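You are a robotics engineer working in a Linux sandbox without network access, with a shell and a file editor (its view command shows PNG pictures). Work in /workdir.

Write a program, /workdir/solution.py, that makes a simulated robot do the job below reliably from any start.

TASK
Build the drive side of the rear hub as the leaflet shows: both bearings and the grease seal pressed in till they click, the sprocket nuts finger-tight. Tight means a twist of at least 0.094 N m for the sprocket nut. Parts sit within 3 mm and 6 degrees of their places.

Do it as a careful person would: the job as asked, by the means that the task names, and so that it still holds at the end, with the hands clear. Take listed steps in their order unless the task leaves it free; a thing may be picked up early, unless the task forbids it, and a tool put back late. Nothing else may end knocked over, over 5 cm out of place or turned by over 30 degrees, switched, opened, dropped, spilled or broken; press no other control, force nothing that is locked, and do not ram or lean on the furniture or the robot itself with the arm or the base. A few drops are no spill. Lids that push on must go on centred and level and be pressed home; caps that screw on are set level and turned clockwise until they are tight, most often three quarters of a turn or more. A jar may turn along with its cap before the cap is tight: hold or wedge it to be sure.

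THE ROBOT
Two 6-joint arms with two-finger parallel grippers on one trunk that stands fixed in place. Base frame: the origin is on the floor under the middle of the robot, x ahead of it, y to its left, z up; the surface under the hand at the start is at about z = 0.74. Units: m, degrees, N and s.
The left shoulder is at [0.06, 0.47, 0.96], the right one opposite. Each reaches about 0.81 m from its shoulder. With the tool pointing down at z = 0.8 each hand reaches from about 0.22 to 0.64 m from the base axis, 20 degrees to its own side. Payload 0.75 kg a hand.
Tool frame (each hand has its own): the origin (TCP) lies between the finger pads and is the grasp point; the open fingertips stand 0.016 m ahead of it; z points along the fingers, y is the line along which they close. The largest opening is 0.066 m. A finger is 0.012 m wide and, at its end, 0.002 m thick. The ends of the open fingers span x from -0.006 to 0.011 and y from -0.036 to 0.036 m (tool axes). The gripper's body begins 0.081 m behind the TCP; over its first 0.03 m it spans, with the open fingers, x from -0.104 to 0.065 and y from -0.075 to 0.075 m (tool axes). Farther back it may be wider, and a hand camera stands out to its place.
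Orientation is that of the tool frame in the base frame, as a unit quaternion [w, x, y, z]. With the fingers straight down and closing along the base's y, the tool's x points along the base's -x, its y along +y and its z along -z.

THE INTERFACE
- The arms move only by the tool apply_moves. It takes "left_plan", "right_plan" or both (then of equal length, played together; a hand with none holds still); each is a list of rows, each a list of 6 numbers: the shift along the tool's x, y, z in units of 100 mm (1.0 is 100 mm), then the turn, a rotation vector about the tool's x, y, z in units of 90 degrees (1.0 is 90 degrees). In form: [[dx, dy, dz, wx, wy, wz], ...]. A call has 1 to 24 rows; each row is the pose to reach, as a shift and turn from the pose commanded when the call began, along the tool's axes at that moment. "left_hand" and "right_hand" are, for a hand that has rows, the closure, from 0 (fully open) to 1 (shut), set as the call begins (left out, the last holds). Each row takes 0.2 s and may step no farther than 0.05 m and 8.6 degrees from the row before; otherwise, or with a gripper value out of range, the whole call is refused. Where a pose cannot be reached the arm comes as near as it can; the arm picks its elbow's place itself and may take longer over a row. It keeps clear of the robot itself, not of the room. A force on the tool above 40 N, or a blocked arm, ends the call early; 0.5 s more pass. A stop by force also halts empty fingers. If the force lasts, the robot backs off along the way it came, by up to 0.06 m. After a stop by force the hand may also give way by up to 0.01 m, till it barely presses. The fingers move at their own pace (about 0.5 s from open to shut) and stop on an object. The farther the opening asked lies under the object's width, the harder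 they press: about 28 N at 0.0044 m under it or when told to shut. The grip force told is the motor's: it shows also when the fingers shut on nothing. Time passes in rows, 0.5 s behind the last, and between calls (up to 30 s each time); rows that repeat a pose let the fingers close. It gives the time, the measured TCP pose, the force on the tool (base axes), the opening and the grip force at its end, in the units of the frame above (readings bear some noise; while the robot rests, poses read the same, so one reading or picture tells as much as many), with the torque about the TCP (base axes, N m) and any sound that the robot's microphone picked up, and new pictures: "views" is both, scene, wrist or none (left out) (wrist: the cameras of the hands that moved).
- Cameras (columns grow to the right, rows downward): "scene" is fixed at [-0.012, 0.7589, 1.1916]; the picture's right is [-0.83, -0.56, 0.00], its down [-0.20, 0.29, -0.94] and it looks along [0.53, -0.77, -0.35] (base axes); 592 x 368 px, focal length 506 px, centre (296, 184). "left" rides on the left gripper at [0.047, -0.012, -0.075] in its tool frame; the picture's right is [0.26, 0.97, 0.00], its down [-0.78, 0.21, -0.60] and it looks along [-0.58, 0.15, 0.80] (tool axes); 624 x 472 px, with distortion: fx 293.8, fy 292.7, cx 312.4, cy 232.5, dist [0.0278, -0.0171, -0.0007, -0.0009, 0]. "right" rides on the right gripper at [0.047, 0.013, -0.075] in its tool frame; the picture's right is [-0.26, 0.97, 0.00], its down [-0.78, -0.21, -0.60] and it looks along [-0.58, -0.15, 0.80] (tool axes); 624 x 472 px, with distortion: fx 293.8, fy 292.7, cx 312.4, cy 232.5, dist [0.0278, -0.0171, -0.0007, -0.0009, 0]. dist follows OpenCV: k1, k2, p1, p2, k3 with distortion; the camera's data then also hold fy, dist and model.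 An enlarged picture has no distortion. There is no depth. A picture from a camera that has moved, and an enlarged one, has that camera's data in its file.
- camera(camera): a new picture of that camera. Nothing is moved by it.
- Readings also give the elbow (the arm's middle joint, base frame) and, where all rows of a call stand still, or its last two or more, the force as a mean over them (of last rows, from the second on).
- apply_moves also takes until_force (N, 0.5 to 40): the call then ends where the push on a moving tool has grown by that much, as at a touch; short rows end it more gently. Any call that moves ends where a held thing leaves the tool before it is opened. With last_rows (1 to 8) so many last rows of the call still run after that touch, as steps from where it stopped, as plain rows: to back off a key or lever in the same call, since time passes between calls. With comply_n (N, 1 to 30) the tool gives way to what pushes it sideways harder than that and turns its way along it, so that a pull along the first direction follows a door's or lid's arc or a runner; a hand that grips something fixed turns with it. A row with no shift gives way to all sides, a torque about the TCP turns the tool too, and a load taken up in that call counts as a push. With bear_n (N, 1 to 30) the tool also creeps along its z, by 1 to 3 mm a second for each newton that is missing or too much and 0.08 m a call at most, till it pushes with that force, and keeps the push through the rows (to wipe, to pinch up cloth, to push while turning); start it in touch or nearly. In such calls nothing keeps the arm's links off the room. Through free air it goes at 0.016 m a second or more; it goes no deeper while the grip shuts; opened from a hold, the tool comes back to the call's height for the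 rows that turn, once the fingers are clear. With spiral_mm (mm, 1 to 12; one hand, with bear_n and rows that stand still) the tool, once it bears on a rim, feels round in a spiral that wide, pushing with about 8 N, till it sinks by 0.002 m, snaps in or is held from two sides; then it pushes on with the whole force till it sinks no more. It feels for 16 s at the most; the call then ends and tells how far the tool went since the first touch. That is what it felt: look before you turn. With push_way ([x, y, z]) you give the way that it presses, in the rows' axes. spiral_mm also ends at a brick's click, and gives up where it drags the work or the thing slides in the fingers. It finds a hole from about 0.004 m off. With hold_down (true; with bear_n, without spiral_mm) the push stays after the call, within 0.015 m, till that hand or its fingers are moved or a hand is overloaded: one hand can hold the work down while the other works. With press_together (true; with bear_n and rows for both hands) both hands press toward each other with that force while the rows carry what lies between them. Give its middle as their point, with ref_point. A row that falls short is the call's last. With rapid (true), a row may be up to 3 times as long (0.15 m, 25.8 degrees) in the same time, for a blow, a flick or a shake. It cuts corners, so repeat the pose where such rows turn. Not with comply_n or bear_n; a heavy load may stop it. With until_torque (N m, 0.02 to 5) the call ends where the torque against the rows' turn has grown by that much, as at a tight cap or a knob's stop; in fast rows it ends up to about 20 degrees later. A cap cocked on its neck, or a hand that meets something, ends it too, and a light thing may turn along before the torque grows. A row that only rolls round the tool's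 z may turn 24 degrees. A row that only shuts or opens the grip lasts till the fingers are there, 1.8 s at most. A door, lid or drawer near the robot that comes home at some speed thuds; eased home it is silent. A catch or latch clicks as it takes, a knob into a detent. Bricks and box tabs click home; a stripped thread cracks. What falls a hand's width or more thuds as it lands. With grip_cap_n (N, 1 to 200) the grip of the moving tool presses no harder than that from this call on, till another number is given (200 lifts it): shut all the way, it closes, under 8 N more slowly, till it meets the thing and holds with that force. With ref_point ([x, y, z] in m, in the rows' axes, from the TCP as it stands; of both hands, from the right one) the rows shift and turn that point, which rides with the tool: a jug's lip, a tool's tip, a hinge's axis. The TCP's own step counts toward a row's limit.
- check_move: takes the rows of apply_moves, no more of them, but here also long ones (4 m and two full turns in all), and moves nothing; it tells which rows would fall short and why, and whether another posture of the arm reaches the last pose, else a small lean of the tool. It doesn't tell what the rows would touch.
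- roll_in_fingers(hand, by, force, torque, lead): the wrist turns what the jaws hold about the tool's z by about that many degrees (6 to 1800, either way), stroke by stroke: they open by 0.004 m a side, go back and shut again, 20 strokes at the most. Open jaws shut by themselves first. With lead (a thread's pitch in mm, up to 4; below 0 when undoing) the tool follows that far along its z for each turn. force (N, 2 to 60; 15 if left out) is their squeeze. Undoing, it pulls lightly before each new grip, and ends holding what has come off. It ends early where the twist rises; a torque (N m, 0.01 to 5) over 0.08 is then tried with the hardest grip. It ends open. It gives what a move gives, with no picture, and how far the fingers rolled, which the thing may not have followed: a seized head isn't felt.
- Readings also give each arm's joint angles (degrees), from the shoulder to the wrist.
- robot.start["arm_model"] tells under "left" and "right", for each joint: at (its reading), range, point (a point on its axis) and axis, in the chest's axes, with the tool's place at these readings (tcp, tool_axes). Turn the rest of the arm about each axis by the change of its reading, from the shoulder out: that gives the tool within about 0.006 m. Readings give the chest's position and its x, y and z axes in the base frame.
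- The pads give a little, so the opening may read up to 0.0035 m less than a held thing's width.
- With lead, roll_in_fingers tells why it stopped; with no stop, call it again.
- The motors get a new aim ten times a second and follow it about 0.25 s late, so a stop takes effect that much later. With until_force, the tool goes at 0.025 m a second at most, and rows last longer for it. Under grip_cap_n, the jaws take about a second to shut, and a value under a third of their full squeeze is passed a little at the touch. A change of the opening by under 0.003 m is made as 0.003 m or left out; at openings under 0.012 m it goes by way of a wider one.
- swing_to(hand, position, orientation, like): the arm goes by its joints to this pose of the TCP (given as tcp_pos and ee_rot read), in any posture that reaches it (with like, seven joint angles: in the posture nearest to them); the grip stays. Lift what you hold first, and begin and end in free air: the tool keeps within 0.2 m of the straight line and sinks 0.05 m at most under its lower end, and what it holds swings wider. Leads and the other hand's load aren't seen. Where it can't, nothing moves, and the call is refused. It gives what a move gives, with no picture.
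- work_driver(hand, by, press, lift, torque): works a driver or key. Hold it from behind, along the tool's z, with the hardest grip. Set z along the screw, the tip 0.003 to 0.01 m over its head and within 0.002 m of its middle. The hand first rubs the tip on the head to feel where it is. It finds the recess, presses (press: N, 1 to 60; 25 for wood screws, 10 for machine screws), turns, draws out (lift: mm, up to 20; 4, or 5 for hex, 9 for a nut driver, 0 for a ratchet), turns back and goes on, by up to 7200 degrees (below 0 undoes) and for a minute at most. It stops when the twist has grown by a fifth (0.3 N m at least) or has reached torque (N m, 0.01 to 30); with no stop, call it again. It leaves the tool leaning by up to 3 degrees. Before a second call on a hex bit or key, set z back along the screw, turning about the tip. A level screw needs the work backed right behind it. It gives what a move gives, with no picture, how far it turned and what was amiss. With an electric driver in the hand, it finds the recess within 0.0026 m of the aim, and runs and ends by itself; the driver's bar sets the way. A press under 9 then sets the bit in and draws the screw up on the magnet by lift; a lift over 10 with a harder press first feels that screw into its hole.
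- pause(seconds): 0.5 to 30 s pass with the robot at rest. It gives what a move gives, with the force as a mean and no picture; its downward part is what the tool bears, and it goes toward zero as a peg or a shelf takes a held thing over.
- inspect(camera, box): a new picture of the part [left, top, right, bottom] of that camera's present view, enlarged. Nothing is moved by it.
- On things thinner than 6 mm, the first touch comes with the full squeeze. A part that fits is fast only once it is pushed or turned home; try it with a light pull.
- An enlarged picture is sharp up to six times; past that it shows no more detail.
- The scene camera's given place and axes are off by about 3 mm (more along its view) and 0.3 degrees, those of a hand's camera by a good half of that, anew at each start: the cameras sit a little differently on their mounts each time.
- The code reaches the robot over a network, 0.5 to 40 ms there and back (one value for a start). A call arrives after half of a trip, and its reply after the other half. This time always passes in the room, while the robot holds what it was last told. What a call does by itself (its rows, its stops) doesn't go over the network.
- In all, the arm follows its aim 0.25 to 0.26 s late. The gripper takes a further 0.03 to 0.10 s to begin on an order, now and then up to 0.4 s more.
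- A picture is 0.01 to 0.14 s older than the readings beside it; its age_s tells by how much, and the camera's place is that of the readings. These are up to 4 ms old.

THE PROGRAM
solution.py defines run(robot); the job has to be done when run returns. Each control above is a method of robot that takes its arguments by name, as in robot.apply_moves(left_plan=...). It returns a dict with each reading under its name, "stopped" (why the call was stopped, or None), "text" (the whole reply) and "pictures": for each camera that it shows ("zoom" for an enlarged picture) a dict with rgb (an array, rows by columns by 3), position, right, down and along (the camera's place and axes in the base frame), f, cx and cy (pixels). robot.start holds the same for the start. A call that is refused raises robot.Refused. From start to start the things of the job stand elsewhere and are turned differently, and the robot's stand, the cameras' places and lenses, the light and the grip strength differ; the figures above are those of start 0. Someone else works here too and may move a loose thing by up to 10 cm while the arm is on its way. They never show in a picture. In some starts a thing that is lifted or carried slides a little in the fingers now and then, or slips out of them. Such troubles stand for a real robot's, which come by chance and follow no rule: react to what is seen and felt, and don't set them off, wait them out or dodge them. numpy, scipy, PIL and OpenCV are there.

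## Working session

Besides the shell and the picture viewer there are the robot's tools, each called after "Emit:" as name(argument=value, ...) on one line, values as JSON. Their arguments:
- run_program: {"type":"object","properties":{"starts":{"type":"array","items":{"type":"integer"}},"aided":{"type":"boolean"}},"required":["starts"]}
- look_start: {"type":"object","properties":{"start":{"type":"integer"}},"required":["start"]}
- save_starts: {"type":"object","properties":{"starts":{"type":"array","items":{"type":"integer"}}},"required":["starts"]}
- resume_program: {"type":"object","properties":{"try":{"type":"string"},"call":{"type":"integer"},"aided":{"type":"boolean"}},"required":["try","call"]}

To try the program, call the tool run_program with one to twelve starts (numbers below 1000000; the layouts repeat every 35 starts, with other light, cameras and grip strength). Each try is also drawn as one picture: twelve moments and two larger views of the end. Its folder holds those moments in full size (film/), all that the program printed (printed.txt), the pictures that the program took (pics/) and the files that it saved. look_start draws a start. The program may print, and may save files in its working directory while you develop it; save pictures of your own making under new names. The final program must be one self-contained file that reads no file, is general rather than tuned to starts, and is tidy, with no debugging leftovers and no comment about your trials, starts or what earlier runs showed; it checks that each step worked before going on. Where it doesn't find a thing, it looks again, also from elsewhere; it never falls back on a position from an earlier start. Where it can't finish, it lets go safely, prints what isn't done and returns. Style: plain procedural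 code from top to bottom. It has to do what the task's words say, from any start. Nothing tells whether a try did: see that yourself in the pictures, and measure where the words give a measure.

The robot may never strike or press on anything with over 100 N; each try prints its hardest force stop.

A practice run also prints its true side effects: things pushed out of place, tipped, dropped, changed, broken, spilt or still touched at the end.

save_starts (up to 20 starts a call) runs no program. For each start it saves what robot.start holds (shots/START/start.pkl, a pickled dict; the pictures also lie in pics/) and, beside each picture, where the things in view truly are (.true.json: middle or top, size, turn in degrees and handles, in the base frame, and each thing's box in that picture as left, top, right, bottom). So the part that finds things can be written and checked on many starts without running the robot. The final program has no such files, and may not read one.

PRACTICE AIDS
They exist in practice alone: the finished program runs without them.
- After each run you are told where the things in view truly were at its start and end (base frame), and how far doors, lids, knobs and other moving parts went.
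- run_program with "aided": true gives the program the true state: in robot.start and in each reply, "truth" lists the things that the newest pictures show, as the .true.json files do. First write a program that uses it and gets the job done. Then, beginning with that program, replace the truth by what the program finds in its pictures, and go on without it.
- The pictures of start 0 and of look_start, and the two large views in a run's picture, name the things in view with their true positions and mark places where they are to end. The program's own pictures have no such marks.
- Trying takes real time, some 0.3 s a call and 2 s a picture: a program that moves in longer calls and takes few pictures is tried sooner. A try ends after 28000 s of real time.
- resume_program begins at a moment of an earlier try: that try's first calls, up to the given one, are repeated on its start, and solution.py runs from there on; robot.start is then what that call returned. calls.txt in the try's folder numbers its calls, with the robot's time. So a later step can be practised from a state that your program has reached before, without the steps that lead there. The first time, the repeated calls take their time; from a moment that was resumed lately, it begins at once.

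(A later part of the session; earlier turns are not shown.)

```bash
cd /workdir; wc -l src/*.py head.txt; cat src/50_arm.py src/60_motion.py
```

```text
   101 src/10_geometry.py
   192 src/20_shapes.py
    42 src/30_hand_shape.py
   189 src/40_vision.py
    83 src/45_parts.py
    80 src/50_arm.py
   240 src/60_motion.py
   168 src/70_looking.py
   260 src/72_finding.py
   237 src/75_planning.py
   336 src/80_handling.py
   129 src/85_nuts.py
   169 src/90_job.py
     5 head.txt
  2231 total


# ---------------------------------------------------------------- the arms' geometry
# An arm has two chains: `told` gives poses as the robot reads them, and `true` gives them in the frame of the
# work, whose origin lies on the tray under the hub's spindle.

HANDS = ("left", "right")
LOW_JOINTS = np.array([-120, -60, 12, -165, 14, -166]) * DEG
HIGH_JOINTS = np.array([120, 82.5, 150, 165, 121, 166]) * DEG


def links_of(chain, joints):
    """Elbow, wrist, tool pose and joint axes. The joints are waist, shoulder, elbow, forearm, wrist and hand."""
    waist, shoulder, elbow, forearm, wrist, hand = np.moveaxis(joints + chain.offsets, -1, 0)
    plane = chain.axes @ spin(2, waist)
    upper, lower = plane @ spin(1, shoulder), plane @ spin(1, shoulder + elbow)
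    rolled = lower @ spin(2, forearm)
    tool = np.zeros(plane.shape[:-2] + (4, 4))
    tool[..., :3, :3] = rolled @ spin(1, wrist) @ spin(2, hand)
    at_elbow = chain.shoulder + chain.lengths[0] * upper[..., 2]
    at_wrist = at_elbow + chain.lengths[1] * lower[..., 2]
    tool[..., :3, 3] = at_wrist + chain.lengths[2] * tool[..., :3, 2]
    tool[..., 3, 3] = 1
    axes = np.stack([plane[..., 2], plane[..., 1], plane[..., 1], lower[..., 2], rolled[..., 1], tool[..., :3, 2]], -2)
    return at_elbow, at_wrist, tool, axes


def tool_at(chain, joints):
    return links_of(chain, joints)[2]


def jacobian(chain, joints, point=None):
    """Shift (of the TCP or another point of the hand) and turn per turn of each joint."""
    elbow, wrist, tool, axes = links_of(chain, joints)
    pivots = np.array([chain.shoulder, chain.shoulder, elbow, wrist, wrist, wrist])
    return np.c_[np.cross(axes, (tool[:3, 3] if point is None else point) - pivots), axes].T


def joints_for(chain, tools):
    """The joint angles for any array of tool poses; out of reach they leave the joints' ranges."""
    upper, lower, hand = chain.lengths
    reach = (tools[..., :3, 3] - hand * tools[..., :3, 2] - chain.shoulder) @ chain.axes
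    waist = np.arctan2(reach[..., 1], reach[..., 0])
    elbow = np.arccos(np.clip(((reach ** 2).sum(-1) - upper ** 2 - lower ** 2) / (2 * upper * lower), -1, 1))
    shoulder = (np.arctan2(np.hypot(reach[..., 0], reach[..., 1]), reach[..., 2])
                - np.arctan2(lower * np.sin(elbow), upper + lower * np.cos(elbow)))
    rest = np.swapaxes(chain.axes @ spin(2, waist) @ spin(1, shoulder + elbow), -1, -2) @ tools[..., :3, :3]
    return np.stack([waist, shoulder, elbow, np.arctan2(rest[..., 1, 2], rest[..., 0, 2]),
                     np.arccos(np.clip(rest[..., 2, 2], -1, 1)), np.arctan2(rest[..., 2, 1], -rest[..., 2, 0])],
                    -1) - chain.offsets


def joint_margin(joints):
    """How far the joints are from their ends; a degree at the shoulder, with its long lever, counts for more."""
    return (np.minimum(joints - LOW_JOINTS, HIGH_JOINTS - joints) * [1, 3, 1, 1, 1, 1]).min(-1)


def read_pose(reply, hand):
    w, x, y, z = reply[hand + "_ee_rot"]
    return pose_of(reply[hand + "_tcp_pos"], Rotation.from_quat([x, y, z, w]).as_matrix())


def new_arm(start, hand):
    model = start["arm_model"][hand]
    points = np.array(model["point"] + [model["tcp"]])[[1, 3, 5, 7]] + start["chest position"]
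    told = SimpleNamespace(axes=np.eye(3), shoulder=points[0], offsets=np.zeros(6),
                           lengths=np.linalg.norm(np.diff(points, axis=0), axis=1))
    joints = joints_for(told, pose_of(points[-1], Rotation.from_matrix(np.array(model["tool_axes"]).T).as_matrix()))
    signs = np.sign((links_of(told, joints)[3] * np.delete(model["axis"], 2, 0)).sum(1))
    return SimpleNamespace(hand=hand, told=told, true=SimpleNamespace(**vars(told)), signs=signs,
                           zeros=joints - signs * np.delete(model["at"], 2) * DEG)


def read_joints(arm, reply):
    """The joint angles, refined by the finer reading of the tool's pose."""
    joints = arm.zeros + arm.signs * np.delete(reply[arm.hand + "_joint angles"], 2) * DEG
    weights = np.r_[np.ones(3) / (0.1 * MM), np.ones(3) / (0.05 * DEG)]
    slopes = jacobian(arm.told, joints) * weights[:, None]
    miss = step_between(tool_at(arm.told, joints), read_pose(reply, arm.hand)) * weights
    return joints + np.linalg.solve(slopes.T @ slopes + np.eye(6) / (0.035 * DEG) ** 2, slopes.T @ miss)


# ---------------------------------------------------------------- moving a soft arm

WIDEST = 66 * MM
STIFFNESS = np.array([0.75, 4.6, 3.96, 0.18, 0.65, 0.18]) / DEG
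LEAST_STEP = np.array([0.1, 0.25, 0.3, 0.35, 0.27, 0.2]) * DEG
cell = SimpleNamespace()


def command(name, **arguments):
    reply = getattr(cell.robot, name)(**arguments)
    take_readings(reply)
    return reply


def take_readings(reply):
    for arm in cell.arms:
        arm.joints, arm.read_mount = read_joints(arm, reply), None
        arm.gap = reply[arm.hand + "_finger_gap"]
        arm.wrench = np.r_[reply[arm.hand + "_wrist_force"], reply[arm.hand + "_wrist_torque"]]
        if reply["stopped"] and arm.hand in reply["stopped"]:
            arm.aim, arm.astray = read_pose(reply, arm.hand), True
        elif arm.hand + " hand out of reach" in reply["text"]:
            arm.aim, arm.astray = tool_at(arm.told, arm.joints - dead_band(arm, arm.joints)[0]), True
    cell.clicks += any(line.startswith("heard") and ("snap" in line or "click" in line)
                       for line in reply["text"].splitlines())


def tool_of(arm, joints=None):
    """Where the tool truly is at these readings of the joints."""
    return tool_at(arm.true, arm.joints if joints is None else joints)


def dead_band(arm, joints):
    """Middle and half width of the band in which each joint rests off its aim, from its sag and its friction."""
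    elbow, wrist, tool, _ = links_of(arm.told, joints)
    load = -0.9 * sum(jacobian(arm.told, joints, point)[2] * (np.arange(6) < count) for point, count in (
        ((arm.told.shoulder + elbow) / 2, 2), ((elbow + wrist) / 2, 3), (wrist + 0.08 * tool[:3, 2], 6)))
    middle = np.array([0, 1.55, 0.9, 9.8, 1.3, 0]) * load * DEG
    if arm.held:
        weight = KINDS[arm.held.kind].mass * 9.81
        middle -= weight * jacobian(arm.told, joints, (tool @ arm.grasp)[:3, 3])[2] / STIFFNESS
    return middle + arm.bias, np.array([0.16, 0.2 + 0.75 * abs(load[1]), 0.36, 0.17, 0.19, 0.15]) * DEG


def spaced(arm, corners, pace):
    """Joint angles along a path, about `pace` apart at the tool; the first corner is left out."""
    path = []
    for start, end in zip(corners, corners[1:]):
        tools = tool_at(arm.told, start + np.linspace(0, 1, 9)[:, None] * (end - start))
        steps = np.array([step_between(a, b) for a, b in zip(tools, tools[1:])]) * 8
        count = math.ceil(max(np.linalg.norm(steps[:, :3], axis=1).max() / pace, 1e-3,
                              np.linalg.norm(steps[:, 3:], axis=1).max() / (7.8 * DEG)))
        path += [start + (end - start) * (k + 1) / count for k in range(count)]
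    return path


def play(arm, aims, **options):
    """Send joint aims as rows, rounded as the robot rounds them, which keeps its aim known. Tells whether they all
    ran. A warning that the held part is gone doesn't end the move, as a soft part also sets it off."""
    aims, warnings = list(aims), 0
    while aims:
        aims = spaced(arm, [joints_for(arm.told, arm.aim)] + aims, 46 * MM)
        part, aims, rows = np.array(aims[:24]), aims[24:], []
        for step in inverse(arm.aim) @ tool_at(arm.told, part):
            twist = np.round(turn_vector(step[:3, :3]) / (90 * DEG), 3)
            rotation = turn(twist * 90 * DEG)
            shift = np.round((step[:3, 3] + arm.told.lengths[2] * (rotation[:, 2] - step[:3, 2])) * 10, 3)
            rows.append(shift.tolist() + twist.tolist())
        arm.aim = arm.aim @ pose_of(shift / 10, rotation)
        reply = command("apply_moves", views="none", **{arm.hand + "_plan": rows}, **options)
        if "out of reach" in reply["text"]:
            return False
        if reply["stopped"]:
            warnings += 1
            if "left the tool" not in reply["stopped"] or warnings > 3:
                return False
            cell.mishaps.append(carry(tool_of(arm), TIP))
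            aims = list(part[effort(arm, part + dead_band(arm, arm.joints)[0]).argmin():]) + aims
    return True


def follow(arm, path, free=True, load=0.0, **options):
    """Take the joints along a path of readings, leading each through its dead band and by the give that a load
    (joint torques) causes. In free air, learn where the bands lie."""
    aims, previous = [], arm.joints
    lead = joints_for(arm.told, arm.aim) - arm.joints + dead_band(arm, arm.joints)[0]
    for joints in path:
        middle, half = dead_band(arm, joints)
        way = (joints - previous) / (0.03 * DEG)
        lead = np.clip(lead, -half, half)
        lead = lead + np.minimum(np.abs(way), 1) * (np.sign(way) * half - lead)
        aims.append(joints - middle + lead + load / STIFFNESS)
        before, previous = previous, joints
    done = play(arm, aims, **options)
    if done and free:
        middle, half = dead_band(arm, arm.joints)
        lag, moved = arm.joints - joints_for(arm.told, arm.aim) - middle, arm.joints - before
        slid = (np.abs(moved) > 0.4 * LEAST_STEP) & ((len(path) == 1) | (moved * way > 0) & (np.abs(way) > 1))
        arm.bias = arm.bias + 0.45 * (lag - np.where(slid, -np.sign(moved) * half, np.clip(lag, -half, half)))
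    return done


def miss_of(arm, goal, point):
    tool = tool_of(arm)
    return np.r_[carry(goal, point) - carry(tool, point), turn_vector(goal[:3, :3] @ tool[:3, :3].T)]


def correction(arm, goal, point):
    """Joint steps that mend a small miss. A joint sticks and then jumps, so as few as will do are used."""
    weights = 1 / np.r_[0.4 * MM, 0.4 * MM, 0.8 * MM, [0.6 * DEG] * 3]
    slopes = jacobian(arm.true, arm.joints, carry(tool_of(arm), point)) * weights[:, None]
    miss, choices = miss_of(arm, goal, point) * weights, []
    for used in itertools.product((0, 1), repeat=6):
        chosen = slopes * used
        step = np.linalg.solve(chosen.T @ chosen + np.eye(6) / (2 * DEG) ** 2, chosen.T @ miss)
        step = np.sign(step) * np.maximum(np.abs(step), 0.8 * LEAST_STEP) * used
        choices.append((((miss - slopes @ step) ** 2).sum() + ((0.35 * chosen * LEAST_STEP) ** 2).sum(), step))
    return min(choices, key=lambda choice: choice[0])[1]


def settle(arm, goal, point=(0, 0, 0.012), aside=0.7 * MM, along=1.2 * MM, tries=8):
    """Close in on a pose until a point of the tool is within `aside` across and `along` in height."""
    for attempt in range(tries + 1):
        miss, slack = miss_of(arm, goal, point), 1 + 0.06 * attempt
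        if np.hypot(*miss[:2]) < aside * slack and abs(miss[2]) < along * slack and np.linalg.norm(miss[3:]) < 1.5 * DEG:
            return True
        step = correction(arm, goal, point)
        step /= max(1.0, np.abs(step).max() / (6 * DEG))
        joints = np.clip(arm.joints + step, LOW_JOINTS - 3 * DEG, HIGH_JOINTS + np.array([3, 0, 3, 3, 3, 3]) * DEG)
        if attempt == tries or not follow(arm, [joints]):
            return False


def within_reach(arm, tool):
    """Joint readings for a pose, drawn in toward the shoulder if the arm is too short."""
    upper, lower, hand = arm.true.lengths
    reach = tool[:3, 3] - hand * tool[:3, 2] - arm.true.shoulder
    longest = upper ** 2 + lower ** 2 + 2 * upper * lower * math.cos(LOW_JOINTS[2] + arm.true.offsets[2])
    excess = max(0.0, math.hypot(*reach[:2]) - math.sqrt(longest - reach[2] ** 2))
    return np.clip(joints_for(arm.true, shifted(tool, -excess * heading(bearing_of(reach)))), LOW_JOINTS, HIGH_JOINTS)


def slide(arm, goal, pace=20 * MM, free=True, **options):
    """Move the tool in a straight line."""
    start = tool_of(arm)
    step = step_between(start, goal)
    count = math.ceil(max(np.linalg.norm(step[:3]) / pace, np.linalg.norm(step[3:]) / (7 * DEG), 1e-3))
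    path = [within_reach(arm, nudged(start, step * (k + 1) / count)) for k in range(count)]
    return follow(arm, path, free, **options)


def open_to(arm, gap):
    return {arm.hand + "_hand": float(np.clip(1 - gap / WIDEST, 0, 1))}


def grip(arm, gap, force=200):
    """Set the opening. With a capped force the jaws are slow, and get more time."""
    options = {arm.hand + "_plan": [[0] * 6], **open_to(arm, gap)}
    for _ in range(1 if force == 200 else 3):
        command("apply_moves", views="none", grip_cap_n=force, **options)


def off_trunk(arm, joints):
    """How far the hand's body is from the front of the robot's own trunk, taken as a plane that leans back."""
    reach = np.array([1, 0, 0.25]) @ tool_at(arm.told, joints)[:, :3]
    return (reach[:, :3] @ BODY_BALLS[:, :3].T + reach[:, 3:] - BODY_BALLS[:, 3]).min(1) - 0.386


def room_for(arm, joints, balls, bodies, enough=12 * MM, floor=True):
    """The clearance of the forearm and of balls that ride on the tool, for an array of joint readings."""
    if len(joints) > 60:
        return np.concatenate([room_for(arm, part, balls, bodies, enough, floor) for part in np.array_split(joints, 2)])
    elbow, wrist, tools, _ = links_of(arm.true, joints)
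    forearm = wrist[:, None] + np.array([0.15, 0.3, 0.45, 0.6])[:, None] * (elbow - wrist)[:, None]
    clouds = np.concatenate([balls[..., :3] @ np.swapaxes(tools[:, :3, :3], 1, 2) + tools[:, None, :3, 3], forearm], 1)
    radii = np.r_[balls.reshape((-1,) + balls.shape[-2:])[0, :, 3], [38 * MM] * 4]
    room = np.minimum(clearance(clouds, radii, bodies, enough), off_trunk(arm, joints))
    return np.minimum(room, (clouds[..., 2] - radii - floor_under(clouds, 1 * MM)).min(1)) if floor else room


def moving_balls(arm):
    balls = hand_cloud(arm.gap)
    if arm.held:
        points = carry(arm.grasp, KINDS[arm.held.kind].skin)
        balls = np.vstack([balls, np.c_[points, np.zeros(len(points))]])
    return balls


def raised(arm, joints, balls, level):
    tool = tool_of(arm, joints)
    rise = level - (carry(tool, balls[:, :3])[:, 2] - balls[:, 3]).min()
    return within_reach(arm, shifted(tool, UP * rise)) if rise > 0 else joints


def route(arm, goal):
    """The corners of a path to these joint readings that leads over everything in between."""
    balls, bodies = moving_balls(arm), obstacles(arm.held)
    needed = min(20 * MM, room_for(arm, np.array([arm.joints, goal]), balls, bodies, 20 * MM).min()) - 1 * MM
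    straight = [arm.joints] + spaced(arm, [arm.joints, goal], 40 * MM)
    for level in TABLE + np.array([0, 50, 80, 120, 150, 180, 210, 240]) * MM:
        corners = [arm.joints] + [raised(arm, joints, balls, level) for joints in straight] + [goal]
        corners = [joints for k, joints in enumerate(corners) if k == 0 or np.any(joints != corners[k - 1])]
        path = np.array(spaced(arm, corners, 15 * MM) + [goal])
        away = np.minimum(*(np.linalg.norm((tool_of(arm, path) - tool_of(arm, end))[:, :3, 3], axis=1)
                            for end in (arm.joints, goal)))
        if np.all(room_for(arm, path, balls, bodies, 20 * MM) > np.minimum(needed + 0.2 * away, 19 * MM)):
            break
    return corners


def travel(arm, goal, **options):
    """Take the arm to these joint readings; after a stop it rises and goes on slowly. Tells whether it got there."""
    arm.parked = False
    arm.bias = arm.bias * (arm.astray or np.abs(goal - arm.joints).max() < 20 * DEG)
    for pace in (42 * MM, 15 * MM):
        if follow(arm, spaced(arm, route(arm, goal), pace) + [goal], **options):
            return True
        slide(arm, shifted(tool_of(arm), UP * 25 * MM), pace=8 * MM)
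    return False


def park(arm):
    """Fold the arm away on its own side; a swing there also makes its aim known again."""
    joints = np.array([-8 * np.sign(arm.told.shoulder[1]), -8, 95, 0, 85, np.clip(arm.joints[5] / DEG, -150, 150)]) * DEG
    travel(arm, joints)
    arm.parked = True
    if arm.astray:
        tool = tool_at(arm.told, joints)
        position, (x, y, z, w) = np.round(tool[:3, 3], 3), np.round(Rotation.from_matrix(tool[:3, :3]).as_quat(), 3)
        command("swing_to", hand=arm.hand, position=position.tolist(), orientation=[float(v) for v in (w, x, y, z)])
        arm.aim = pose_of(position, Rotation.from_quat([x, y, z, w]).as_matrix())
        arm.bias, arm.astray = np.zeros(6), False


def take_turn(arm):
    for other in cell.arms:
        if other is not arm and not other.parked:
            park(other)
```

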